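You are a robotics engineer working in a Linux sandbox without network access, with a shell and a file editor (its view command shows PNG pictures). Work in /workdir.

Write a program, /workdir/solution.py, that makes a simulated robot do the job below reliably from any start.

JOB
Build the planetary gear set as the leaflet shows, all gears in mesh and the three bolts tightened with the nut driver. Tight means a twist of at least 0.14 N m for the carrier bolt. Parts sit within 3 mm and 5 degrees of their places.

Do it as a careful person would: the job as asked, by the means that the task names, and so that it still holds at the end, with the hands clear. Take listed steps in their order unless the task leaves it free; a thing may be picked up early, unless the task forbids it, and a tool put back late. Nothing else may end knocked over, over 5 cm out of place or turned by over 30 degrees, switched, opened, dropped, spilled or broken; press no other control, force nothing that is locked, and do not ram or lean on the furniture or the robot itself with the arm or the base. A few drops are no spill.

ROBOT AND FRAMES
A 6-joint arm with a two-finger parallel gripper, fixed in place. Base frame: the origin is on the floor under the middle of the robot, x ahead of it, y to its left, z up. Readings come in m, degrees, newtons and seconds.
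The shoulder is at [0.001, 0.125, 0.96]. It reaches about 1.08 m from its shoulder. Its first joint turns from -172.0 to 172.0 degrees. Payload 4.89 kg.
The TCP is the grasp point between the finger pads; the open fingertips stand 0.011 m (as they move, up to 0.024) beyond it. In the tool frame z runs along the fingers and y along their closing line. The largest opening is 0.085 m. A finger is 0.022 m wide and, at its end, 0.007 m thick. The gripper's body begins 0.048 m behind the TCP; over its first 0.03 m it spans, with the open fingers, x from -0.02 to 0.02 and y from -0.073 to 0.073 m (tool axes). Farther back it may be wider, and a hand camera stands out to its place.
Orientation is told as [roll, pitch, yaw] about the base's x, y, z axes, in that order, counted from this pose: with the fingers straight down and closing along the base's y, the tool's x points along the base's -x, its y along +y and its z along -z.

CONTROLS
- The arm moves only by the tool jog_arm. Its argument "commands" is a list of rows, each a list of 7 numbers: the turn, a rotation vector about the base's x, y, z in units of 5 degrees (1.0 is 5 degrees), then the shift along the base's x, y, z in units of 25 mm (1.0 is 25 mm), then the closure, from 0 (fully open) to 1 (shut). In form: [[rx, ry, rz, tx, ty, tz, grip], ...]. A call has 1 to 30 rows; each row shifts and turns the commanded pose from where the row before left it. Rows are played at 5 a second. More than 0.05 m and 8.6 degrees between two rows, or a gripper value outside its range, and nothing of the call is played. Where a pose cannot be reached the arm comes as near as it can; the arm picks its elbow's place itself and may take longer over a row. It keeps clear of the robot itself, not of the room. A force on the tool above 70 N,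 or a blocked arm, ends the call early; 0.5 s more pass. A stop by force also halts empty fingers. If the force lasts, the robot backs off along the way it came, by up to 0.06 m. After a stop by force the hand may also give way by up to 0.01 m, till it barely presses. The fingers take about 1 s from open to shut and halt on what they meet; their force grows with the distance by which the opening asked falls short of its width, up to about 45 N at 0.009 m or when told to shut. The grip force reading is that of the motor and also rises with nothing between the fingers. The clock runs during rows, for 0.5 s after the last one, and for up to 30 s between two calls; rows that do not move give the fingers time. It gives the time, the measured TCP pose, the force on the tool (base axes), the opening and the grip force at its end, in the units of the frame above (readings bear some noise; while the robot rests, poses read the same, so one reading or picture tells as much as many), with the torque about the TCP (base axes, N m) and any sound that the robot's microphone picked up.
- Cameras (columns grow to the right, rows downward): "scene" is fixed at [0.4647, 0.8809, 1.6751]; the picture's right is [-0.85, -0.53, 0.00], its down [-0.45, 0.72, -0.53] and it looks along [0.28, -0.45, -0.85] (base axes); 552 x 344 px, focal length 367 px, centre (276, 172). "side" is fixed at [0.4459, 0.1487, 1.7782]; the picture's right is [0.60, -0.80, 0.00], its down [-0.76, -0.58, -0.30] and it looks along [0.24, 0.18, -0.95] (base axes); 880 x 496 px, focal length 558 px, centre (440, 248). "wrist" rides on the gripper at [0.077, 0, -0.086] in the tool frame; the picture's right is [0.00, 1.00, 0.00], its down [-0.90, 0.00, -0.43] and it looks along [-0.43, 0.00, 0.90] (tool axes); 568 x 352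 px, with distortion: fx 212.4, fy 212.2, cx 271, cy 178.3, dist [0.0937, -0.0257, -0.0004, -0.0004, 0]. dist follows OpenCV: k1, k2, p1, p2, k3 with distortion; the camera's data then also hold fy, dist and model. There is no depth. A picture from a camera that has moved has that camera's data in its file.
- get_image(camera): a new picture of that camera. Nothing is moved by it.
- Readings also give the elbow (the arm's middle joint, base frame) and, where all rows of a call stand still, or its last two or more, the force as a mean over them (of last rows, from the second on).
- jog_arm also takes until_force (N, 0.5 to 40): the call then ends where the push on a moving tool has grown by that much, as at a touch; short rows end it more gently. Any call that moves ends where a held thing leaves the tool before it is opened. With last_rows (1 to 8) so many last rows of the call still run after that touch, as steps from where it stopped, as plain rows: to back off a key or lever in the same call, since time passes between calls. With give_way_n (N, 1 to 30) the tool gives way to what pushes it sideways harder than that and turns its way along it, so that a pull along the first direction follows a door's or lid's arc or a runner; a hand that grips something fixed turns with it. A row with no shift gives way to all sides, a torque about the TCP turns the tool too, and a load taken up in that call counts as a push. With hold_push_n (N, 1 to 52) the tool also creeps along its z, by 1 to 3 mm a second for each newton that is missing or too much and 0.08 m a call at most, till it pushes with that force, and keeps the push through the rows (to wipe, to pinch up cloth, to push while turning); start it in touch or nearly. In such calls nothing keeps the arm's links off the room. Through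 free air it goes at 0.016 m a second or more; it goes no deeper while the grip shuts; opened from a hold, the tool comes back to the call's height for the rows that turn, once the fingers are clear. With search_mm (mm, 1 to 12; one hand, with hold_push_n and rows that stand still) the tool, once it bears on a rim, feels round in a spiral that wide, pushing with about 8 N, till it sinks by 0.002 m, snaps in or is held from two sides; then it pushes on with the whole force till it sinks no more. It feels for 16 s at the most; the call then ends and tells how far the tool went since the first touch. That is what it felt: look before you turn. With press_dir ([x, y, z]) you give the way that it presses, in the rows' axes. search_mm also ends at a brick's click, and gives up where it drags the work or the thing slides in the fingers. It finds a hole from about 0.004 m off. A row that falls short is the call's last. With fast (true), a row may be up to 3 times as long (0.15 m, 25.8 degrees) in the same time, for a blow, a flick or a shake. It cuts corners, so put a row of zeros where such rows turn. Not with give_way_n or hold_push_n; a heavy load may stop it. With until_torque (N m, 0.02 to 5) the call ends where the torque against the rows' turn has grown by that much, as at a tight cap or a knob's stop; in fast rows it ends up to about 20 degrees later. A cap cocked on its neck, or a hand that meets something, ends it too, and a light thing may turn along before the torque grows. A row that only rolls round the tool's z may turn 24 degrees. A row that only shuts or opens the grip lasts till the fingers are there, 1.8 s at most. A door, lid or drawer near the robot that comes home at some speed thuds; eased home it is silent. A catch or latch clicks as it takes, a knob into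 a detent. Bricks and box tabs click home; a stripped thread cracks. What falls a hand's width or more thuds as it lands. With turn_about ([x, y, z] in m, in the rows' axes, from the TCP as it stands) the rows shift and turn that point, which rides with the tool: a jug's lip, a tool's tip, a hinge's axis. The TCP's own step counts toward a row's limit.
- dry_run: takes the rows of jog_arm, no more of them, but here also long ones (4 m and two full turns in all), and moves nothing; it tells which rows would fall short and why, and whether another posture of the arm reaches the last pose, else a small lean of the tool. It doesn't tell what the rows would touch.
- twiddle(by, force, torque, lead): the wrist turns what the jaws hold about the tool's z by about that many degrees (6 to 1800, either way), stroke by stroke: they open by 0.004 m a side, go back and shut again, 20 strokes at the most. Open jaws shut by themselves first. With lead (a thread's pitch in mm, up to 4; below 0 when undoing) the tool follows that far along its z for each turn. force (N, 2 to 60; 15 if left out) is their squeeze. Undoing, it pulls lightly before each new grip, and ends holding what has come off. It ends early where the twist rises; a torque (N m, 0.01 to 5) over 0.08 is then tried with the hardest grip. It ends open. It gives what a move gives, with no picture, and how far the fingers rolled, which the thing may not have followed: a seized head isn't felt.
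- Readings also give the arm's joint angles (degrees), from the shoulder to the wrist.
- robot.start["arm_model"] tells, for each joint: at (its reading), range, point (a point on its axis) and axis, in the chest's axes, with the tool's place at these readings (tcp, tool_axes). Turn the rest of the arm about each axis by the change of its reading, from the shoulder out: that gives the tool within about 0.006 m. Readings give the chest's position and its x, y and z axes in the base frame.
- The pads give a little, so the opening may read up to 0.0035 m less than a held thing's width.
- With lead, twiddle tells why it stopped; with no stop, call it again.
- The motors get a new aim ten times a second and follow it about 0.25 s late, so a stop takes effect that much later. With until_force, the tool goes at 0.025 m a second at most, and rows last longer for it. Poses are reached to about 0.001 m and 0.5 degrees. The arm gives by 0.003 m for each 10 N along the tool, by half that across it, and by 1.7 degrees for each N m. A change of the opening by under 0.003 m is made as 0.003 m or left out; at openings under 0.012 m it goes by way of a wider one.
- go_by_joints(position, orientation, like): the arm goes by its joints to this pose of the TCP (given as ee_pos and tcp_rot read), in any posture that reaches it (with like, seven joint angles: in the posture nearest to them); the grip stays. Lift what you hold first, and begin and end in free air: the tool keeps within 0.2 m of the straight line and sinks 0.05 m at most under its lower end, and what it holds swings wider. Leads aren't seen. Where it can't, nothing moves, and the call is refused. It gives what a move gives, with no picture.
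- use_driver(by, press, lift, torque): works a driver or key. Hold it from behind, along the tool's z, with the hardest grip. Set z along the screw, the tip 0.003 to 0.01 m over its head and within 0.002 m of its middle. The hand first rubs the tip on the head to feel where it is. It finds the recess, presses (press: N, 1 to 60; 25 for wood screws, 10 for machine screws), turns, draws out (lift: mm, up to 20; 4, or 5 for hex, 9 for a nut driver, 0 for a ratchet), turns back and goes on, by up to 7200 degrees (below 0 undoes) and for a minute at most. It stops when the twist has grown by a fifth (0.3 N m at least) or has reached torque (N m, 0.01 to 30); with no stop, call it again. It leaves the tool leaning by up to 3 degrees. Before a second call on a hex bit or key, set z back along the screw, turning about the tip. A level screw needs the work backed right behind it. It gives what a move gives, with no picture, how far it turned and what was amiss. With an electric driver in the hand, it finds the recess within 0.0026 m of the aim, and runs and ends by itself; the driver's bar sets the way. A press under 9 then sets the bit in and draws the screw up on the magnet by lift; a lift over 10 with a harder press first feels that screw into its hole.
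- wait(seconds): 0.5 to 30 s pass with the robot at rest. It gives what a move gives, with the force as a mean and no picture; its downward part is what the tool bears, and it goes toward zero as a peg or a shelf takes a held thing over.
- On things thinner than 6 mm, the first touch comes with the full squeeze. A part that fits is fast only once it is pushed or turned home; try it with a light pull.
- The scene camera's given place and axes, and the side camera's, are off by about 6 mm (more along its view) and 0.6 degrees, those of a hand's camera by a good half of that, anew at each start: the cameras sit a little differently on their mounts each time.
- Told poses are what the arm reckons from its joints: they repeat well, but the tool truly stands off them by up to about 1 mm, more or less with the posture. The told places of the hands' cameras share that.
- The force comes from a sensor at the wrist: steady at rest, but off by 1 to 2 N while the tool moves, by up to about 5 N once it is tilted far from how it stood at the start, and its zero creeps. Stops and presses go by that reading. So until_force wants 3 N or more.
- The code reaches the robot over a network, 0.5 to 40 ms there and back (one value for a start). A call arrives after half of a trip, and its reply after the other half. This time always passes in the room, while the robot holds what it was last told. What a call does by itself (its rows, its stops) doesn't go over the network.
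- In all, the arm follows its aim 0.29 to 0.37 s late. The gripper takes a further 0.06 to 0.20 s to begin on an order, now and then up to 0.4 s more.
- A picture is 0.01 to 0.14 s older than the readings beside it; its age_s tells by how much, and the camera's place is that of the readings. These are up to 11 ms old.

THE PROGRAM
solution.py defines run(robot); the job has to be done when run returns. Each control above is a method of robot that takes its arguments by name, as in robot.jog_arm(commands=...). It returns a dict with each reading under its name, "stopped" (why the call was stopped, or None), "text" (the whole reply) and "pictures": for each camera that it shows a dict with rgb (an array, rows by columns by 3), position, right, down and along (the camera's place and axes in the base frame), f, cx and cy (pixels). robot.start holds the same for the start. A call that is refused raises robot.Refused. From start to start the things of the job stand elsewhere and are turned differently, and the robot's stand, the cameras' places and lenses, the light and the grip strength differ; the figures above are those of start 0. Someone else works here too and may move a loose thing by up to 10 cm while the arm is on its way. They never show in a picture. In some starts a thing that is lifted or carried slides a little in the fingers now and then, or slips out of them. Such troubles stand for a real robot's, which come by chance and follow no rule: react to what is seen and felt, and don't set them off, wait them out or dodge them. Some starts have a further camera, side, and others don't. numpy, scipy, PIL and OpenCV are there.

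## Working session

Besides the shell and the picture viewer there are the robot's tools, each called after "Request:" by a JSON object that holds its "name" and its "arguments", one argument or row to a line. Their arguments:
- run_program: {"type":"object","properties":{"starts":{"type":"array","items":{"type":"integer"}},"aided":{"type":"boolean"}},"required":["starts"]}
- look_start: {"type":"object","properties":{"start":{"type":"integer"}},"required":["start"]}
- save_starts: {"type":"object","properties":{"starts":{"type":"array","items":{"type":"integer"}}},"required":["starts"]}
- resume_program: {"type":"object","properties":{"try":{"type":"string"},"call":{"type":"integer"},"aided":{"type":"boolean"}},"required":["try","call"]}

Start 0 reads:
time: 0.0
ee_pos: [0.4646, 0.3402, 1.0404]
tcp_rot: [0.0, 0.0, 0.0]
contact_force: [0.0, 0.0, 0.0]
moment: [0.0, 0.0, 0.0]
opening: 0.0851
grasp_force: 0.0
joint angles: [25.4, 4.4, 0.0, 100.6, 105.0, 90.0, 25.3]
elbow: [0.086, 0.0199, 1.384]
chest position: [-0.0001, -0.0001, 0.9599]
chest axes: [[1.0, 0.0, 0.0], [0.0, 1.0, 0.0], [0.0, 0.0, 1.0]]
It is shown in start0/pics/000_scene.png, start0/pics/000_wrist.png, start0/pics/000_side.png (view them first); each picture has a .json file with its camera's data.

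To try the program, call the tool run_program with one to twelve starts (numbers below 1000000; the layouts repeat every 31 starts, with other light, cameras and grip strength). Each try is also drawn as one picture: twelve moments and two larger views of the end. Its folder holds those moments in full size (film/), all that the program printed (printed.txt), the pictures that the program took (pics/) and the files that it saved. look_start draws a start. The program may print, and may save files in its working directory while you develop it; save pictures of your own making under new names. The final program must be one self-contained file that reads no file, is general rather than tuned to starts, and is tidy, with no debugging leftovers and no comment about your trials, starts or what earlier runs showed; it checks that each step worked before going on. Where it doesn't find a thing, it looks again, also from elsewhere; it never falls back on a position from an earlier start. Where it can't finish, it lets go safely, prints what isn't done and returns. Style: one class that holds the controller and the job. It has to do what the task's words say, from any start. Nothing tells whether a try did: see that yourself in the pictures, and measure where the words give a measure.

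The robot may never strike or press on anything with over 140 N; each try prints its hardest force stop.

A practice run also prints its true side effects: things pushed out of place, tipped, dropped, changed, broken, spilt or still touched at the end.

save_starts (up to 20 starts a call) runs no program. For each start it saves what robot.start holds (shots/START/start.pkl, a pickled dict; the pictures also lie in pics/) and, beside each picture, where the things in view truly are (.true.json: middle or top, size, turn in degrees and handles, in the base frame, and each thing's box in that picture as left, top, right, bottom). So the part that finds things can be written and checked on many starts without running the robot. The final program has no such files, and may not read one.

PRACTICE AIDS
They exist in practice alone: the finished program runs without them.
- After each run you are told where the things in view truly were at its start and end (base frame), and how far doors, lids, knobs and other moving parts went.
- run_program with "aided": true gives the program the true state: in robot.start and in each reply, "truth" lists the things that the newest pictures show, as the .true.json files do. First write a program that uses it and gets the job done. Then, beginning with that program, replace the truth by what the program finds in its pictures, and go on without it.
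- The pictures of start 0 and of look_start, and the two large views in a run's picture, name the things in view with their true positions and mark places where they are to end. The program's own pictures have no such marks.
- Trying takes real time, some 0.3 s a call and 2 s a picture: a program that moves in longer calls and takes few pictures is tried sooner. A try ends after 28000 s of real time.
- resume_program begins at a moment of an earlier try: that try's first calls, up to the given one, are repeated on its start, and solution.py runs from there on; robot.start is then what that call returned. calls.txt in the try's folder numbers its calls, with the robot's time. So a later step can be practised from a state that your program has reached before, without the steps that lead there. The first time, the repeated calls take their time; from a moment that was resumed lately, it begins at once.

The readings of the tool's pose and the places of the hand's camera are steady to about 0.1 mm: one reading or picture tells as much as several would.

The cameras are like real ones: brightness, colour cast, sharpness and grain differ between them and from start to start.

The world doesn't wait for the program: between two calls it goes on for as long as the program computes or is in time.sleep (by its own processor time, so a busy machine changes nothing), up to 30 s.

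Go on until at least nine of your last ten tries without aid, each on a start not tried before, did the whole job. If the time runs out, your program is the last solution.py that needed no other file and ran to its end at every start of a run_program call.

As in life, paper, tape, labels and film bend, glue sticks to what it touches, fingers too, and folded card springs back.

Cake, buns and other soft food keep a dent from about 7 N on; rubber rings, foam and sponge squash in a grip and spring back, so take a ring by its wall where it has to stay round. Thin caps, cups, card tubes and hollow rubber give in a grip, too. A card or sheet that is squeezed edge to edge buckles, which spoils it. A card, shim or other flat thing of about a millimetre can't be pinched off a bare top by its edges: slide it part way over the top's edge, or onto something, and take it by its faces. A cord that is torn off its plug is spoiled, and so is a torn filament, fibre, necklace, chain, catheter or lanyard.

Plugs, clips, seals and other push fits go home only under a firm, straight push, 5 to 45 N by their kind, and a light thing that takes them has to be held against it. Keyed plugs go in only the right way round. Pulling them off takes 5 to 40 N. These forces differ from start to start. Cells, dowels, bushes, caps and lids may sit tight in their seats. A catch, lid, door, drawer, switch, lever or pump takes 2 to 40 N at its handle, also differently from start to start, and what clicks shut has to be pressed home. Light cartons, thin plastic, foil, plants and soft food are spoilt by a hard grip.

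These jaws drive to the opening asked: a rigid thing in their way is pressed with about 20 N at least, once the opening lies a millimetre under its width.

```bash
cd /workdir; ls -laR . | head -50; for f in start0/pics/*.json; do echo $f; cat $f; echo; done; nproc; free -g; python3 -c "import cv2, scipy, numpy; print(cv2.__version__, scipy.__version__, numpy.__version__)"
```

```text
.:
total 16
drwxr-xr-x  4 agent agent 4096 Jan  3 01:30 .
drwxr-xr-x 22 root  root  4096 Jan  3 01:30 ..
drwxr-xr-x  2 agent agent 4096 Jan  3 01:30 pics
drwxr-xr-x  3 agent agent 4096 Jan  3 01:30 start0

./pics:
total 8
drwxr-xr-x 2 agent agent 4096 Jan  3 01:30 .
drwxr-xr-x 4 agent agent 4096 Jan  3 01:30 ..

./start0:
total 12
drwxr-xr-x 3 agent agent 4096 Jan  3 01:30 .
drwxr-xr-x 4 agent agent 4096 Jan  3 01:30 ..
drwxr-xr-x 2 agent agent 4096 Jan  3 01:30 pics

./start0/pics:
total 1276
drwxr-xr-x 2 agent agent   4096 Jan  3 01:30 .
drwxr-xr-x 3 agent agent   4096 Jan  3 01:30 ..
-rw-r--r-- 1 agent agent    196 Jan  1  1970 000_scene.json
-rw-r--r-- 1 agent agent 329561 Jan  1  1970 000_scene.png
-rw-r--r-- 1 agent agent    197 Jan  1  1970 000_side.json
-rw-r--r-- 1 agent agent 643721 Jan  1  1970 000_side.png
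-rw-r--r-- 1 agent agent    274 Jan  1  1970 000_wrist.json
-rw-r--r-- 1 agent agent 306318 Jan  1  1970 000_wrist.png
start0/pics/000_scene.json
{"position": [0.4647, 0.8809, 1.6751], "right": [-0.8485, -0.5292, 0.0], "down": [-0.4496, 0.721, -0.5273], "along": [0.279, -0.4474, -0.8497], "f": 366.6, "cx": 276.0, "cy": 172.0, "age_s": 0.06}
start0/pics/000_side.json
{"position": [0.4459, 0.1487, 1.7782], "right": [0.6033, -0.7975, 0.0], "down": [-0.7608, -0.5756, -0.2996], "along": [0.239, 0.1808, -0.9541], "f": 557.9, "cx": 440.0, "cy": 248.0, "age_s": 0.097}
start0/pics/000_wrist.json
{"position": [0.3876, 0.3397, 1.1262], "right": [-0.0005, 1.0, 0.0009], "down": [0.9031, 0.0001, 0.4295], "along": [0.4295, 0.001, -0.9031], "f": 212.4, "cx": 271.0, "cy": 178.3, "fy": 212.2, "dist": [0.0937, -0.0257, -0.0004, -0.0004, 0], "model": "radial", "age_s": 0.028}
2
               total        used        free      shared  buff/cache   available
Mem:               3           0           3           0           0           3
Swap:              0           0           0
4.12.0 1.16.1 2.3.5
```

View /workdir/start0/pics/000_scene.png

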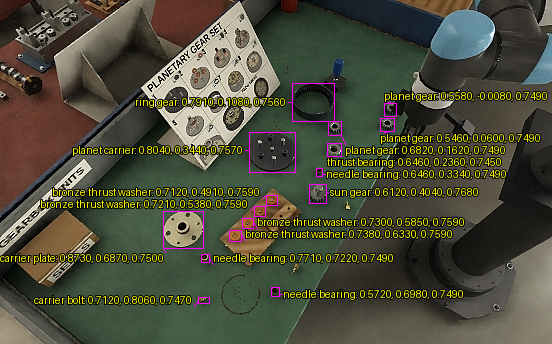

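View /workdir/start0/pics/000_wrist.png

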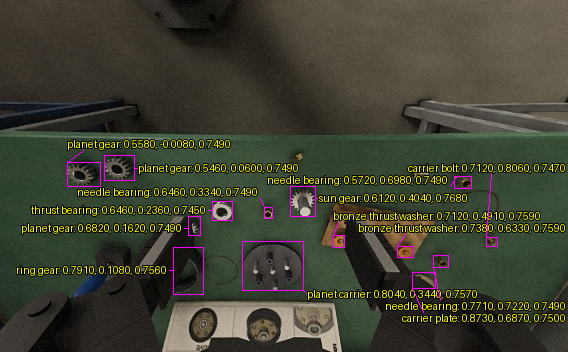

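View /workdir/start0/pics/000_side.png

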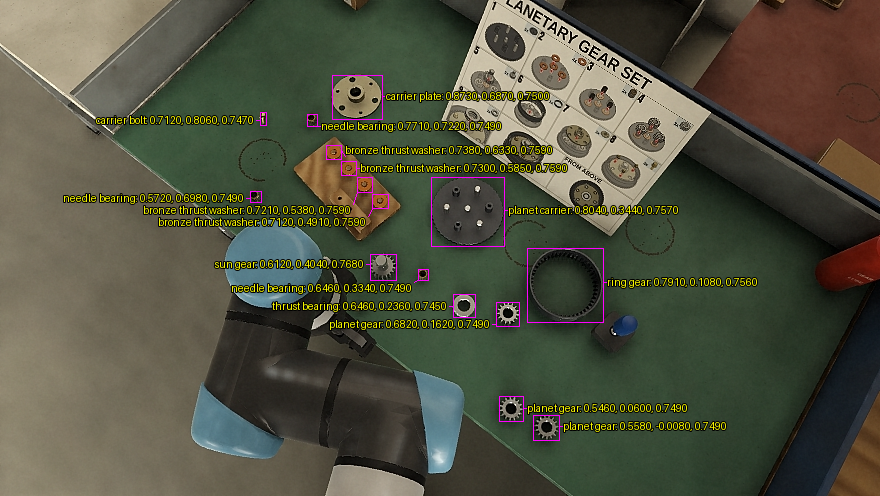

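Request:
{"name": "save_starts", "arguments": {
  "starts": [0,1,2,3,4,5,6,7,8,9,10,11]
}}

```text
shots/0: start.pkl, pics/000_scene.true.json, pics/000_wrist.true.json, pics/000_side.true.json
shots/1: start.pkl, pics/000_scene.true.json, pics/000_wrist.true.json, pics/000_side.true.json
shots/2: start.pkl, pics/000_scene.true.json, pics/000_wrist.true.json, pics/000_side.true.json
shots/3: start.pkl, pics/000_scene.true.json, pics/000_wrist.true.json, pics/000_side.true.json
shots/4: start.pkl, pics/000_scene.true.json, pics/000_wrist.true.json, pics/000_side.true.json
shots/5: start.pkl, pics/000_scene.true.json, pics/000_wrist.true.json, pics/000_side.true.json
shots/6: start.pkl, pics/000_scene.true.json, pics/000_wrist.true.json, pics/000_side.true.json
shots/7: start.pkl, pics/000_scene.true.json, pics/000_wrist.true.json, pics/000_side.true.json
shots/8: start.pkl, pics/000_scene.true.json, pics/000_wrist.true.json, pics/000_side.true.json
shots/9: start.pkl, pics/000_scene.true.json, pics/000_wrist.true.json, pics/000_side.true.json
shots/10: start.pkl, pics/000_scene.true.json, pics/000_wrist.true.json, pics/000_side.true.json
shots/11: start.pkl, pics/000_scene.true.json, pics/000_wrist.true.json, pics/000_side.true.json
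```

```bash
cd /workdir; ls -R shots | head -40; cat shots/0/pics/*side*.true.json; pip list 2>/dev/null
```

```text
shots:
0
1
10
11
2
3
4
5
6
7
8
9

shots/0:
pics
start.pkl

shots/0/pics:
000_scene.json
000_scene.png
000_scene.true.json
000_side.json
000_side.png
000_side.true.json
000_wrist.json
000_wrist.png
000_wrist.true.json

shots/1:
pics
start.pkl

shots/1/pics:
000_scene.json
000_scene.png
000_scene.true.json
000_side.json
000_side.png
000_side.true.json
{"time_s": 0.0, "things": [{"name": "planet carrier", "centre": [0.804, 0.344, 0.757], "size": [0.144, 0.144, 0.035], "yaw": -111.0, "tilt": 0, "foot_top_z": [0.74, 0.775], "box": [431, 177, 504, 246]}, {"name": "bronze thrust washer", "centre": [0.738, 0.633, 0.759], "size": [0.03, 0.03, 0.002], "yaw": -100.0, "tilt": 0, "foot_top_z": [0.758, 0.76], "box": [326, 145, 341, 159]}, {"name": "bronze thrust washer", "centre": [0.73, 0.585, 0.759], "size": [0.03, 0.03, 0.002], "yaw": -100.0, "tilt": 0, "foot_top_z": [0.758, 0.76], "box": [341, 161, 356, 175]}, {"name": "bronze thrust washer", "centre": [0.721, 0.538, 0.759], "size": [0.03, 0.03, 0.002], "yaw": -100.0, "tilt": 0, "foot_top_z": [0.758, 0.76], "box": [357, 177, 372, 192]}, {"name": "bronze thrust washer", "centre": [0.712, 0.491, 0.759], "size": [0.03, 0.03, 0.002], "yaw": -100.0, "tilt": 0, "foot_top_z": [0.758, 0.76], "box": [372, 194, 388, 208]}, {"name": "needle bearing", "centre": [0.572, 0.698, 0.749], "size": [0.018, 0.018, 0.018], "yaw": 82.0, "tilt": 0, "foot_top_z": [0.74, 0.758], "box": [250, 191, 261, 202]}, {"name": "planet gear", "centre": [0.546, 0.06, 0.749], "size": [0.041, 0.042, 0.018], "yaw": 40.0, "tilt": 0, "foot_top_z": [0.74, 0.758], "box": [499, 396, 523, 421]}, {"name": "needle bearing", "centre": [0.771, 0.722, 0.749], "size":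 [0.018, 0.018, 0.018], "yaw": 52.0, "tilt": 0, "foot_top_z": [0.74, 0.758], "box": [307, 114, 317, 126]}, {"name": "planet gear", "centre": [0.682, 0.162, 0.749], "size": [0.041, 0.042, 0.018], "yaw": 177.0, "tilt": 0, "foot_top_z": [0.74, 0.758], "box": [496, 302, 519, 326]}, {"name": "needle bearing", "centre": [0.646, 0.334, 0.749], "size": [0.018, 0.018, 0.018], "yaw": 68.0, "tilt": 0, "foot_top_z": [0.74, 0.758], "box": [418, 269, 428, 280]}, {"name": "planet gear", "centre": [0.558, -0.008, 0.749], "size": [0.041, 0.042, 0.018], "yaw": -2.0, "tilt": 0, "foot_top_z": [0.74, 0.758], "box": [533, 415, 559, 440]}, {"name": "sun gear", "centre": [0.612, 0.404, 0.768], "size": [0.049, 0.049, 0.056], "yaw": 177.0, "tilt": 0, "foot_top_z": [0.74, 0.796], "box": [370, 254, 396, 280]}, {"name": "ring gear", "centre": [0.791, 0.108, 0.756], "size": [0.136, 0.136, 0.033], "yaw": -176.0, "tilt": 0, "foot_top_z": [0.74, 0.773], "box": [527, 248, 603, 322]}, {"name": "carrier plate", "centre": [0.873, 0.687, 0.75], "size": [0.106, 0.106, 0.02], "yaw": 52.0, "tilt": 0, "foot_top_z": [0.74, 0.76], "box": [332, 75, 382, 119]}, {"name": "thrust bearing", "centre": [0.646, 0.236, 0.745], "size": [0.042, 0.042, 0.01], "yaw": -107.0, "tilt": 0, "foot_top_z": [0.74, 0.75], "box": [453, 294, 475, 317]}, {"name": "carrier bolt", "centre": [0.712, 0.806, 0.747], "size": [0.013, 0.013, 0.025], "yaw": 50.0, "tilt": 90, "foot_top_z": [0.74, 0.753], "box": [260, 112, 266, 125]}]}
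```

```bash
cd /workdir; cat > show_truth.py <<'E'
import json,glob,sys,pickle
for s in sys.argv[1:]:
    seen={}
    for f in sorted(glob.glob(f'shots/{s}/pics/*.true.json')):
        for t in json.load(open(f))['things']:
            seen[(t['name'],tuple(t['centre']))]=t
    d=pickle.load(open(f'shots/{s}/start.pkl','rb'))
    print('start',s,d['ee_pos'],d['tcp_rot'],d['chest position'] if 'chest position' in d else '', list(d['pictures']))
    for k in sorted(seen):
        t=seen[k]; print('  ',t['name'],t['centre'],t['size'],t['yaw'],t['tilt'],t['foot_top_z'],{a:b for a,b in t.items() if a not in('name','centre','size','yaw','tilt','foot_top_z','box')})
E
python3 show_truth.py 0 1 2 3; python3 -c "
import pickle
d=pickle.load(open('shots/0/start.pkl','rb'))
for k,v in d.items():
    if k!='pictures': print(k,':',v)
print({k:(v if k!='rgb' else v.shape) for k,v in d['pictures']['wrist'].items()})
"
python3 -c "
import cv2
im=cv2.imread('shots/0/pics/000_side.png'); c=im[0:250,430:720]; cv2.imwrite('/tmp/a.png',cv2.resize(c,None,fx=4,fy=4,interpolation=cv2.INTER_CUBIC))
"
```

```text
start 0 [0.4646, 0.3402, 1.0404] [0.0, 0.0, 0.0] [-0.0001, -0.0001, 0.9599] ['scene', 'wrist', 'side']
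   bronze thrust washer [0.712, 0.491, 0.759] [0.03, 0.03, 0.002] -100.0 0 [0.758, 0.76] {}
   bronze thrust washer [0.721, 0.538, 0.759] [0.03, 0.03, 0.002] -100.0 0 [0.758, 0.76] {}
   bronze thrust washer [0.73, 0.585, 0.759] [0.03, 0.03, 0.002] -100.0 0 [0.758, 0.76] {}
   bronze thrust washer [0.738, 0.633, 0.759] [0.03, 0.03, 0.002] -100.0 0 [0.758, 0.76] {}
   carrier bolt [0.712, 0.806, 0.747] [0.013, 0.013, 0.025] 50.0 90 [0.74, 0.753] {}
   carrier plate [0.873, 0.687, 0.75] [0.106, 0.106, 0.02] 52.0 0 [0.74, 0.76] {}
   needle bearing [0.572, 0.698, 0.749] [0.018, 0.018, 0.018] 82.0 0 [0.74, 0.758] {}
   needle bearing [0.646, 0.334, 0.749] [0.018, 0.018, 0.018] 68.0 0 [0.74, 0.758] {}
   needle bearing [0.771, 0.722, 0.749] [0.018, 0.018, 0.018] 52.0 0 [0.74, 0.758] {}
   planet carrier [0.804, 0.344, 0.757] [0.144, 0.144, 0.035] -111.0 0 [0.74, 0.775] {}
   planet gear [0.546, 0.06, 0.749] [0.041, 0.042, 0.018] 40.0 0 [0.74, 0.758] {}
   planet gear [0.558, -0.008, 0.749] [0.041, 0.042, 0.018] -2.0 0 [0.74, 0.758] {}
   planet gear [0.682, 0.162, 0.749] [0.041, 0.042, 0.018] 177.0 0 [0.74, 0.758] {}
   ring gear [0.791, 0.108, 0.756] [0.136, 0.136, 0.033] -176.0 0 [0.74, 0.773] {}
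   sun gear [0.612, 0.404, 0.768] [0.049, 0.049, 0.056] 177.0 0 [0.74, 0.796] {}
   thrust bearing [0.646, 0.236, 0.745] [0.042, 0.042, 0.01] -107.0 0 [0.74, 0.75] {}
start 1 [0.3714, 0.2997, 1.0614] [0.0, 0.0, 0.0] [0.0001, -0.0, 0.9599] ['scene', 'wrist', 'side']
   bronze thrust washer [0.668, 0.508, 0.759] [0.03, 0.03, 0.002] -90.0 0 [0.758, 0.76] {}
   bronze thrust washer [0.668, 0.556, 0.759] [0.03, 0.03, 0.002] -90.0 0 [0.758, 0.76] {}
   bronze thrust washer [0.668, 0.604, 0.759] [0.03, 0.03, 0.002] -90.0 0 [0.758, 0.76] {}
   bronze thrust washer [0.668, 0.652, 0.759] [0.03, 0.03, 0.002] -90.0 0 [0.758, 0.76] {}
   carrier bolt [0.557, 0.417, 0.747] [0.013, 0.013, 0.025] 88.0 90 [0.74, 0.753] {}
   carrier plate [0.783, 0.597, 0.75] [0.106, 0.106, 0.02] 15.0 0 [0.74, 0.76] {}
   needle bearing [0.622, 0.252, 0.749] [0.018, 0.018, 0.018] 137.0 0 [0.74, 0.758] {}
   needle bearing [0.859, 0.46, 0.749] [0.018, 0.018, 0.018] 10.0 0 [0.74, 0.758] {}
   needle bearing [0.881, 0.603, 0.749] [0.018, 0.018, 0.018] 169.0 0 [0.74, 0.758] {}
   planet carrier [0.68, 0.369, 0.757] [0.144, 0.144, 0.035] -82.0 0 [0.74, 0.775] {}
   planet gear [0.538, 0.217, 0.749] [0.041, 0.042, 0.018] 134.0 0 [0.74, 0.758] {}
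   planet gear [0.551, 0.125, 0.749] [0.041, 0.042, 0.018] -77.0 0 [0.74, 0.758] {}
   planet gear [0.638, 0.198, 0.749] [0.041, 0.042, 0.018] 170.0 0 [0.74, 0.758] {}
   ring gear [0.751, 0.162, 0.756] [0.136, 0.136, 0.033] -89.0 0 [0.74, 0.773] {}
   sun gear [0.54, 0.553, 0.768] [0.049, 0.049, 0.056] 19.0 0 [0.74, 0.796] {}
   thrust bearing [0.801, -0.017, 0.745] [0.042, 0.042, 0.01] -142.0 0 [0.74, 0.75] {}
start 2 [0.3642, 0.4048, 1.0837] [0.1, 0.0, 0.0] [-0.0001, -0.0001, 0.96] ['scene', 'wrist', 'side']
   bronze thrust washer [0.685, 0.394, 0.759] [0.03, 0.03, 0.002] -95.0 0 [0.758, 0.76] {}
   bronze thrust washer [0.69, 0.442, 0.759] [0.03, 0.03, 0.002] -95.0 0 [0.758, 0.76] {}
   bronze thrust washer [0.694, 0.49, 0.759] [0.03, 0.03, 0.002] -95.0 0 [0.758, 0.76] {}
   bronze thrust washer [0.698, 0.538, 0.759] [0.03, 0.03, 0.002] -95.0 0 [0.758, 0.76] {}
   carrier bolt [0.535, 0.395, 0.747] [0.013, 0.013, 0.025] -141.0 90 [0.74, 0.753] {}
   carrier plate [0.83, 0.549, 0.75] [0.106, 0.106, 0.02] -80.0 0 [0.74, 0.76] {}
   needle bearing [0.537, 0.254, 0.749] [0.018, 0.018, 0.018] 140.0 0 [0.74, 0.758] {}
   needle bearing [0.545, 0.499, 0.749] [0.018, 0.018, 0.018] -78.0 0 [0.74, 0.758] {}
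   needle bearing [0.581, 0.645, 0.749] [0.018, 0.018, 0.018] -39.0 0 [0.74, 0.758] {}
   planet carrier [0.67, 0.254, 0.757] [0.144, 0.144, 0.035] 95.0 0 [0.74, 0.775] {}
   planet gear [0.567, 0.115, 0.749] [0.041, 0.042, 0.018] -10.0 0 [0.74, 0.758] {}
   planet gear [0.576, -0.145, 0.749] [0.041, 0.042, 0.018] 84.0 0 [0.74, 0.758] {}
   planet gear [0.866, 0.22, 0.749] [0.041, 0.042, 0.018] -179.0 0 [0.74, 0.758] {}
   ring gear [0.789, 0.036, 0.756] [0.136, 0.136, 0.033] -25.0 0 [0.74, 0.773] {}
   sun gear [0.828, 0.333, 0.768] [0.049, 0.049, 0.056] -174.0 0 [0.74, 0.796] {}
   thrust bearing [0.626, 0.021, 0.745] [0.042, 0.042, 0.01] 116.0 0 [0.74, 0.75] {}
start 3 [0.3458, 0.402, 1.087] [0.0, 0.0, 0.1] [0.0001, -0.0, 0.9599] ['scene', 'wrist', 'side']
   bronze thrust washer [0.618, 0.408, 0.759] [0.03, 0.03, 0.002] -90.0 0 [0.758, 0.76] {}
   bronze thrust washer [0.618, 0.456, 0.759] [0.03, 0.03, 0.002] -90.0 0 [0.758, 0.76] {}
   bronze thrust washer [0.618, 0.504, 0.759] [0.03, 0.03, 0.002] -90.0 0 [0.758, 0.76] {}
   bronze thrust washer [0.618, 0.552, 0.759] [0.03, 0.03, 0.002] -90.0 0 [0.758, 0.76] {}
   carrier bolt [0.777, 0.621, 0.747] [0.013, 0.013, 0.025] 134.0 90 [0.74, 0.753] {}
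   carrier plate [0.744, 0.467, 0.75] [0.106, 0.106, 0.02] 18.0 0 [0.74, 0.76] {}
   needle bearing [0.469, 0.443, 0.749] [0.018, 0.018, 0.018] 78.0 0 [0.74, 0.758] {}
   needle bearing [0.511, 0.498, 0.749] [0.018, 0.018, 0.018] 105.0 0 [0.74, 0.758] {}
   needle bearing [0.558, 0.329, 0.749] [0.018, 0.018, 0.018] -16.0 0 [0.74, 0.758] {}
   planet carrier [0.783, 0.262, 0.757] [0.144, 0.144, 0.035] 178.0 0 [0.74, 0.775] {}
   planet gear [0.496, 0.294, 0.749] [0.041, 0.042, 0.018] -22.0 0 [0.74, 0.758] {}
   planet gear [0.517, -0.142, 0.749] [0.041, 0.042, 0.018] 116.0 0 [0.74, 0.758] {}
   planet gear [0.593, -0.068, 0.749] [0.041, 0.042, 0.018] 86.0 0 [0.74, 0.758] {}
   ring gear [0.716, 0.068, 0.756] [0.136, 0.136, 0.033] -39.0 0 [0.74, 0.773] {}
   sun gear [0.484, 0.573, 0.768] [0.049, 0.049, 0.056] 33.0 0 [0.74, 0.796] {}
   thrust bearing [0.5, 0.187, 0.745] [0.042, 0.042, 0.01] -69.0 0 [0.74, 0.75] {}
stopped : None
text : time: 0.0
ee_pos: [0.4646, 0.3402, 1.0404]
tcp_rot: [0.0, 0.0, 0.0]
contact_force: [0.0, 0.0, 0.0]
moment: [0.0, 0.0, 0.0]
opening: 0.0851
grasp_force: 0.0
joint angles: [25.4, 4.4, 0.0, 100.6, 105.0, 90.0, 25.3]
elbow: [0.086, 0.0199, 1.384]
chest position: [-0.0001, -0.0001, 0.9599]
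chest axes: [[1.0, 0.0, 0.0], [0.0, 1.0, 0.0], [0.0, 0.0, 1.0]]
time : 0.0
ee_pos : [0.4646, 0.3402, 1.0404]
tcp_rot : [0.0, 0.0, 0.0]
contact_force : [0.0, 0.0, 0.0]
moment : [0.0, 0.0, 0.0]
opening : 0.0851
grasp_force : 0.0
joint angles : [25.4, 4.4, 0.0, 100.6, 105.0, 90.0, 25.3]
elbow : [0.086, 0.0199, 1.384]
chest position : [-0.0001, -0.0001, 0.9599]
chest axes : [[1.0, 0.0, 0.0], [0.0, 1.0, 0.0], [0.0, 0.0, 1.0]]
arm_model : {'at': [25.37, 4.4, 0.0, 100.58, 104.96, 89.99, 25.33], 'range': [[-170.0, 170.0], [-95.0, 112.0], [0.0, 0.0], [2.0, 164.0], [-66.0, 273.0], [-170.0, 170.0], [-175.0, 175.0]], 'point': [[0.06, 0.0, 0.0], [0.0009, 0.1247, 0.0], [0.0009, 0.1247, 0.0], [0.0865, 0.0203, 0.4237], [0.4286, 0.1825, 0.3224], [0.3742, 0.2973, 0.3224], [0.4645, 0.3401, 0.2224]], 'axis': [[0.0, 0.0, 1.0], [-0.4284, 0.9036, 0.0], [0.0, 0.0, 0.0], [-0.4284, 0.9036, 0.0], [0.4284, -0.9036, 0.0], [-0.9036, -0.4284, 0.0004], [-0.0004, 0.0, -1.0]], 'slides': [False, False, False, False, False, False, False], 'tcp': [0.4645, 0.3401, 0.0803], 'tool_axes': [[-1.0, -0.0006, 0.0004], [-0.0006, 1.0, 0.0], [-0.0004, 0.0, -1.0]]}
{'position': array([0.3876, 0.3397, 1.1262]), 'right': array([-5.e-04,  1.e+00,  9.e-04]), 'down': array([9.031e-01, 1.000e-04, 4.295e-01]), 'along': array([ 0.4295,  0.001 , -0.9031]), 'f': 212.4, 'cx': 271.0, 'cy': 178.3, 'fy': 212.2, 'dist': array([ 0.0937, -0.0257, -0.0004, -0.0004,  0.    ]), 'model': 'radial', 'age_s': 0.028, 'rgb': (352, 568, 3)}
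```

View /tmp/a.png

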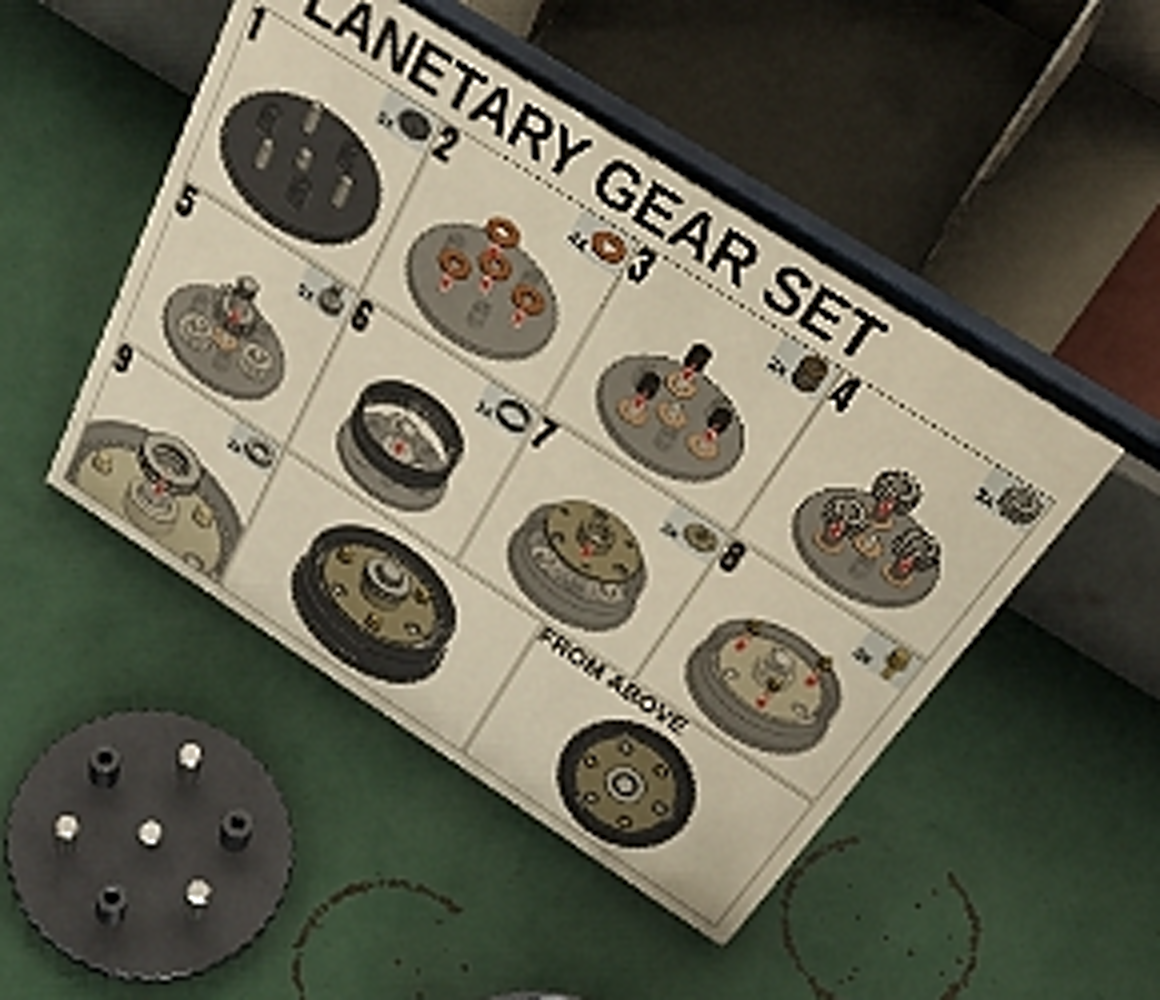

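```bash
cd /workdir; python3 -c "
import cv2
im=cv2.imread('shots/0/pics/000_side.png'); c=im[50:360,230:660]; cv2.imwrite('/tmp/a.png',cv2.resize(c,None,fx=3.5,fy=3.5,interpolation=cv2.INTER_CUBIC))
import numpy as np
ims=[cv2.resize(cv2.imread(f'shots/{s}/pics/000_scene.png'),(552,344)) for s in range(1,10)]
cv2.imwrite('/tmp/b.png',np.vstack([np.hstack(ims[i*3:i*3+3]) for i in range(3)]))
for s in range(12):
    print(s,[cv2.imread(f'shots/{s}/pics/000_{c}.png').shape for c in ('scene','side','wrist')], open(f'shots/{s}/pics/000_wrist.json').read()[120:])
"
```

```text
0 [(344, 552, 3), (496, 880, 3), (352, 568, 3)] 95, 0.001, -0.9031], "f": 212.4, "cx": 271.0, "cy": 178.3, "fy": 212.2, "dist": [0.0937, -0.0257, -0.0004, -0.0004, 0], "model": "radial", "age_s": 0.028}
1 [(344, 552, 3), (496, 880, 3), (352, 568, 3)] 96, 0.0017, -0.9031], "f": 212.4, "cx": 271.0, "cy": 178.3, "fy": 212.2, "dist": [0.0937, -0.0257, -0.0004, -0.0004, 0], "model": "radial", "age_s": 0.05}
2 [(344, 552, 3), (496, 880, 3), (352, 568, 3)] 4, 0.003, -0.9021], "f": 212.4, "cx": 271.0, "cy": 178.3, "fy": 212.2, "dist": [0.0937, -0.0257, -0.0004, -0.0004, 0], "model": "radial", "age_s": 0.088}
3 [(344, 552, 3), (496, 880, 3), (352, 568, 3)] 0.0015, -0.9028], "f": 212.4, "cx": 271.0, "cy": 178.3, "fy": 212.2, "dist": [0.0937, -0.0257, -0.0004, -0.0004, 0], "model": "radial", "age_s": 0.093}
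4 [(344, 552, 3), (496, 880, 3), (352, 568, 3)] 84, 0.0002, -0.9036], "f": 212.4, "cx": 271.0, "cy": 178.3, "fy": 212.2, "dist": [0.0937, -0.0257, -0.0004, -0.0004, 0], "model": "radial", "age_s": 0.043}
5 [(344, 552, 3), (496, 880, 3), (352, 568, 3)] 4318, 0.0006, -0.902], "f": 212.4, "cx": 271.0, "cy": 178.3, "fy": 212.2, "dist": [0.0937, -0.0257, -0.0004, -0.0004, 0], "model": "radial", "age_s": 0.04}
6 [(344, 552, 3), (496, 880, 3), (352, 568, 3)] 92, -0.0023, -0.9032], "f": 212.4, "cx": 271.0, "cy": 178.3, "fy": 212.2, "dist": [0.0937, -0.0257, -0.0004, -0.0004, 0], "model": "radial", "age_s": 0.036}
7 [(344, 552, 3), (496, 880, 3), (352, 568, 3)] 308, 0.0005, -0.9025], "f": 212.4, "cx": 271.0, "cy": 178.3, "fy": 212.2, "dist": [0.0937, -0.0257, -0.0004, -0.0004, 0], "model": "radial", "age_s": 0.021}
8 [(344, 552, 3), (496, 880, 3), (352, 568, 3)] 08, 0.0013, -0.9024], "f": 212.4, "cx": 271.0, "cy": 178.3, "fy": 212.2, "dist": [0.0937, -0.0257, -0.0004, -0.0004, 0], "model": "radial", "age_s": 0.019}
9 [(344, 552, 3), (496, 880, 3), (352, 568, 3)] 84, 0.0007, -0.9036], "f": 212.4, "cx": 271.0, "cy": 178.3, "fy": 212.2, "dist": [0.0937, -0.0257, -0.0004, -0.0004, 0], "model": "radial", "age_s": 0.035}
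10 [(344, 552, 3), (496, 880, 3), (352, 568, 3)] 313, 0.0013, -0.9022], "f": 212.4, "cx": 271.0, "cy": 178.3, "fy": 212.2, "dist": [0.0937, -0.0257, -0.0004, -0.0004, 0], "model": "radial", "age_s": 0.038}
11 [(344, 552, 3), (496, 880, 3), (352, 568, 3)] 293, 0.0014, -0.9031], "f": 212.4, "cx": 271.0, "cy": 178.3, "fy": 212.2, "dist": [0.0937, -0.0257, -0.0004, -0.0004, 0], "model": "radial", "age_s": 0.033}
```

View /tmp/a.png

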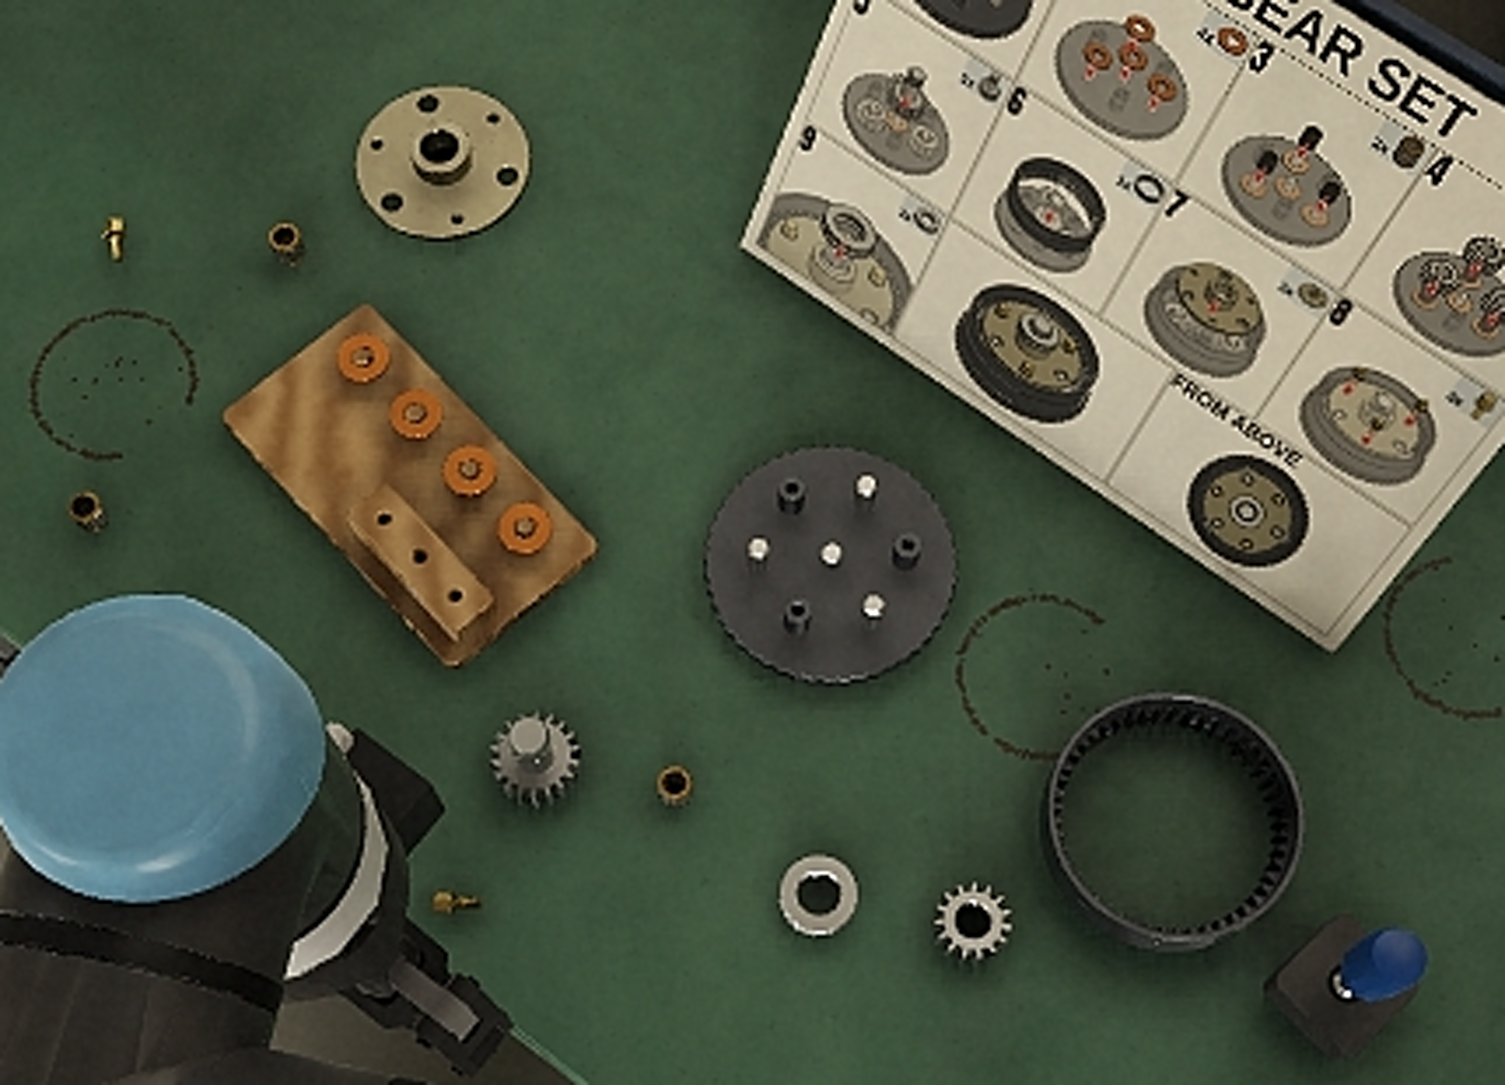

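View /tmp/b.png

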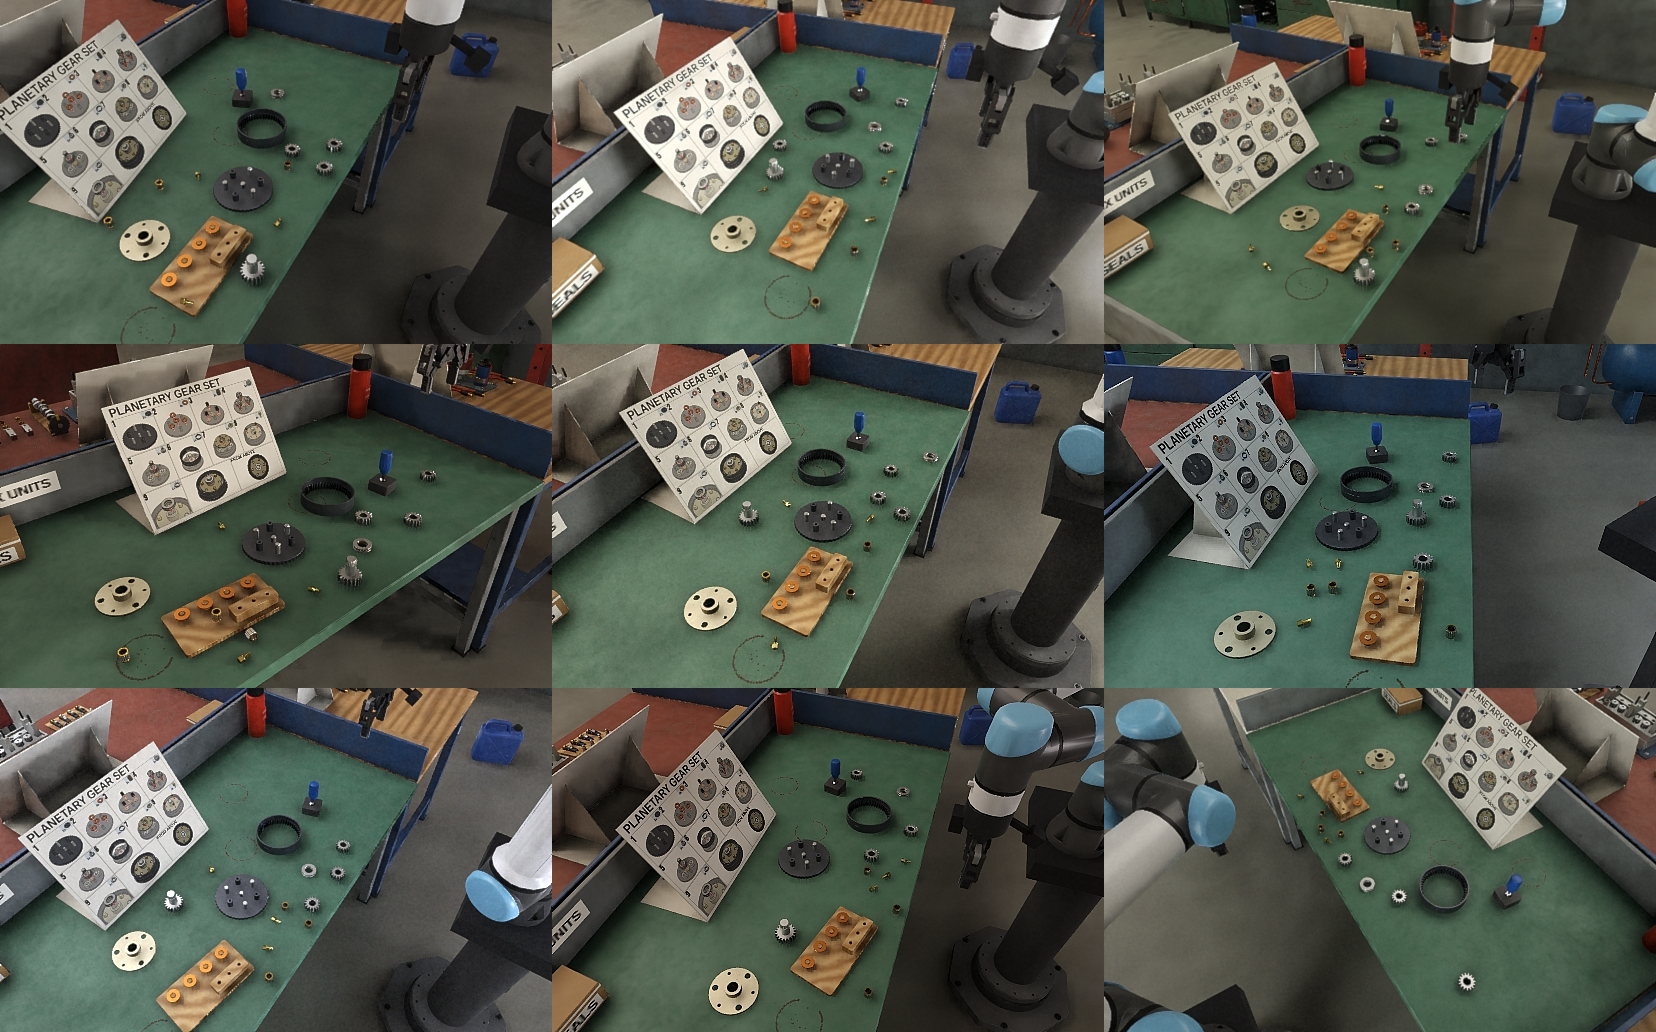

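Request:
{"name": "save_starts", "arguments": {
  "starts": [12,13,14,15,16,17,18,19,20,21,22,23,24,25,26,27,28,29,30]
}}

```text
shots/12: start.pkl, pics/000_scene.true.json, pics/000_wrist.true.json, pics/000_side.true.json
shots/13: start.pkl, pics/000_scene.true.json, pics/000_wrist.true.json, pics/000_side.true.json
shots/14: start.pkl, pics/000_scene.true.json, pics/000_wrist.true.json, pics/000_side.true.json
shots/15: start.pkl, pics/000_scene.true.json, pics/000_wrist.true.json, pics/000_side.true.json
shots/16: start.pkl, pics/000_scene.true.json, pics/000_wrist.true.json, pics/000_side.true.json
shots/17: start.pkl, pics/000_scene.true.json, pics/000_wrist.true.json, pics/000_side.true.json
shots/18: start.pkl, pics/000_scene.true.json, pics/000_wrist.true.json, pics/000_side.true.json
shots/19: start.pkl, pics/000_scene.true.json, pics/000_wrist.true.json, pics/000_side.true.json
shots/20: start.pkl, pics/000_scene.true.json, pics/000_wrist.true.json, pics/000_side.true.json
shots/21: start.pkl, pics/000_scene.true.json, pics/000_wrist.true.json, pics/000_side.true.json
shots/22: start.pkl, pics/000_scene.true.json, pics/000_wrist.true.json, pics/000_side.true.json
shots/23: start.pkl, pics/000_scene.true.json, pics/000_wrist.true.json, pics/000_side.true.json
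shots/24: start.pkl, pics/000_scene.true.json, pics/000_wrist.true.json, pics/000_side.true.json
shots/25: start.pkl, pics/000_scene.true.json, pics/000_wrist.true.json, pics/000_side.true.json
shots/26: start.pkl, pics/000_scene.true.json, pics/000_wrist.true.json, pics/000_side.true.json
shots/27: start.pkl, pics/000_scene.true.json, pics/000_wrist.true.json, pics/000_side.true.json
shots/28: start.pkl, pics/000_scene.true.json, pics/000_wrist.true.json, pics/000_side.true.json
shots/29: start.pkl, pics/000_scene.true.json, pics/000_wrist.true.json, pics/000_side.true.json
shots/30: start.pkl, pics/000_scene.true.json, pics/000_wrist.true.json, pics/000_side.true.json
```

```bash
cd /workdir; cat > summ.py <<'E'
import json,glob,sys,pickle,collections
import numpy as np
allt=collections.defaultdict(list)
for s in range(31):
    seen={}
    for f in sorted(glob.glob(f'shots/{s}/pics/*.true.json')):
        for t in json.load(open(f))['things']:
            seen[(t['name'],tuple(t['centre']))]=t
    d=pickle.load(open(f'shots/{s}/start.pkl','rb'))
    cnt=collections.Counter(k[0] for k in seen)
    odd=[(t['name'],t['centre'],t['tilt']) for t in seen.values() if (t['tilt']>2 and t['name']!='carrier bolt') or (t['foot_top_z'][0]>0.742 and 'washer' not in t['name']) or (t['name']=='carrier bolt' and t['tilt']!=90)]
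    print(s,d['ee_pos'],list(d['pictures']),len(seen),cnt['carrier bolt'],odd)
    for t in seen.values(): allt[t['name']].append(t['centre']+t['size'])
for k,v in allt.items():
    v=np.array(v); print(k,len(v),v.min(0),v.max(0))
E
python3 summ.py
```

```text
0 [0.4646, 0.3402, 1.0404] ['scene', 'wrist', 'side'] 16 1 []
1 [0.3714, 0.2997, 1.0614] ['scene', 'wrist', 'side'] 16 1 []
2 [0.3642, 0.4048, 1.0837] ['scene', 'wrist', 'side'] 16 1 []
3 [0.3458, 0.402, 1.087] ['scene', 'wrist', 'side'] 16 1 []
4 [0.6039, 0.0373, 1.046] ['scene', 'wrist', 'side'] 16 1 [('needle bearing', [0.58, 0.657, 0.758], 0), ('needle bearing', [0.51, 0.63, 0.749], 90)]
5 [0.564, -0.0928, 1.0587] ['scene', 'wrist', 'side'] 16 1 []
6 [0.174, -0.5596, 1.0123] ['scene', 'wrist', 'side'] 16 1 []
7 [0.5531, -0.09, 1.0772] ['scene', 'wrist', 'side'] 16 1 []
8 [0.3549, 0.4217, 1.0193] ['scene', 'wrist', 'side'] 16 1 []
9 [0.2718, 0.3376, 1.0552] ['scene', 'wrist', 'side'] 16 1 []
10 [0.5449, 0.3318, 0.9872] ['scene', 'wrist', 'side'] 16 1 [('needle bearing', [0.551, 0.53, 0.749], 90)]
11 [0.1701, 0.5327, 1.0542] ['scene', 'wrist', 'side'] 16 1 []
12 [0.5548, 0.3236, 1.0313] ['scene', 'wrist', 'side'] 16 1 []
13 [0.564, 0.0164, 1.0621] ['scene', 'wrist', 'side'] 16 1 []
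14 [0.2001, 0.415, 1.0231] ['scene', 'wrist', 'side'] 16 1 [('carrier bolt', [0.51, 0.573, 0.746], 76)]
15 [0.4195, 0.3105, 1.0256] ['scene', 'wrist', 'side'] 16 1 []
16 [0.5772, -0.1381, 1.036] ['scene', 'wrist', 'side'] 16 1 [('carrier bolt', [0.47, 0.503, 0.746], 76)]
17 [0.5718, -0.0069, 1.014] ['scene', 'wrist', 'side'] 16 1 []
18 [0.2335, 0.4176, 1.0409] ['scene', 'wrist', 'side'] 16 1 []
19 [0.5974, -0.0992, 1.0003] ['scene', 'wrist', 'side'] 16 1 []
20 [0.4032, 0.2905, 1.0601] ['scene', 'wrist', 'side'] 16 1 []
21 [0.5401, 0.1493, 1.0023] ['scene', 'wrist', 'side'] 16 1 []
22 [0.371, 0.4417, 1.0095] ['scene', 'wrist', 'side'] 16 1 []
23 [0.4526, 0.2023, 1.0499] ['scene', 'wrist', 'side'] 16 1 []
24 [0.442, 0.3438, 1.0509] ['scene', 'wrist', 'side'] 16 1 []
25 [0.4412, 0.4643, 1.0418] ['scene', 'wrist', 'side'] 16 1 []
26 [0.2553, 0.4655, 0.9949] ['scene', 'wrist', 'side'] 16 1 []
27 [0.2529, 0.3885, 1.0206] ['scene', 'wrist', 'side'] 16 1 []
28 [0.2464, 0.4377, 1.0473] ['scene', 'wrist', 'side'] 16 1 [('carrier bolt', [0.523, 0.623, 0.753], 180)]
29 [0.4461, 0.2844, 1.0231] ['scene', 'wrist', 'side'] 16 1 []
30 [0.5055, 0.312, 0.989] ['scene', 'wrist', 'side'] 16 1 []
planet carrier 31 [ 0.573 -0.591  0.757  0.144  0.144  0.035] [0.848 0.59  0.757 0.144 0.144 0.035]
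bronze thrust washer 124 [ 0.245 -0.396  0.759  0.03   0.03   0.002] [0.738 0.732 0.759 0.03  0.03  0.002]
needle bearing 93 [ 0.111 -0.463  0.749  0.018  0.018  0.018] [0.914 0.826 0.758 0.018 0.018 0.018]
planet gear 93 [ 0.141 -0.713  0.749  0.041  0.042  0.018] [0.926 0.485 0.749 0.041 0.042 0.018]
sun gear 31 [ 0.271 -0.531  0.768  0.049  0.049  0.056] [0.891 0.896 0.768 0.049 0.049 0.056]
ring gear 31 [ 0.429 -0.72   0.756  0.136  0.136  0.033] [0.834 0.447 0.756 0.136 0.136 0.033]
carrier plate 31 [ 0.351 -0.442  0.75   0.106  0.106  0.02 ] [0.9   0.769 0.75  0.106 0.106 0.02 ]
thrust bearing 31 [ 0.304 -0.629  0.745  0.042  0.042  0.01 ] [0.801 0.378 0.745 0.042 0.042 0.01 ]
carrier bolt 31 [ 0.416 -0.5    0.746  0.013  0.013  0.025] [0.873 0.806 0.753 0.013 0.013 0.025]
```

```bash
cd /workdir; cat > lib0.py <<'E'
import numpy as np, cv2, json, pickle, glob
def load(s): return pickle.load(open(f'shots/{s}/start.pkl','rb'))
def truth(s):
    seen={}
    for f in sorted(glob.glob(f'shots/{s}/pics/*.true.json')):
        for t in json.load(open(f))['things']:
            seen[(t['name'],tuple(t['centre']))]=t
    return list(seen.values())
def proj(p,P):
    d=np.asarray(P,float)-p['position']
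    z=d@p['along']; x=d@p['right']/z; y=d@p['down']/z
    if 'dist' in p:
        k1,k2,p1,p2,k3=p['dist']; r2=x*x+y*y; k=1+k1*r2+k2*r2*r2
        x,y=x*k+2*p1*x*y+p2*(r2+2*x*x), y*k+p1*(r2+2*y*y)+2*p2*x*y
    return p['cx']+p['f']*x, p['cy']+p.get('fy',p['f'])*y
def ortho(p,c,half,res,z):
    n=int(2*half/res)
    g=(np.arange(n)-n/2+.5)*res
    X,Y=np.meshgrid(c[0]-g,c[1]-g,indexing='ij')
    u,v=proj(p,np.stack([X,Y,np.full_like(X,z)],-1))
    return cv2.remap(p['rgb'],u.astype(np.float32),v.astype(np.float32),cv2.INTER_CUBIC)
E
python3 -c "
from lib0 import *
for k,ss in enumerate([range(0,12),range(12,24),range(24,31)]):
    ims=[]
    for s in ss:
        d=load(s); im=d['pictures']['side']['rgb'][:,:,::-1].copy(); im=cv2.resize(im,(660,372),interpolation=cv2.INTER_AREA)
        cv2.putText(im,str(s),(5,25),0,1,(0,255,255),2); ims.append(im)
    while len(ims)%3: ims.append(ims[0]*0)
    cv2.imwrite(f'/tmp/m{k}.png',np.vstack([np.hstack(ims[i:i+3]) for i in range(0,len(ims),3)]))
"
```

```text
(no output)
```

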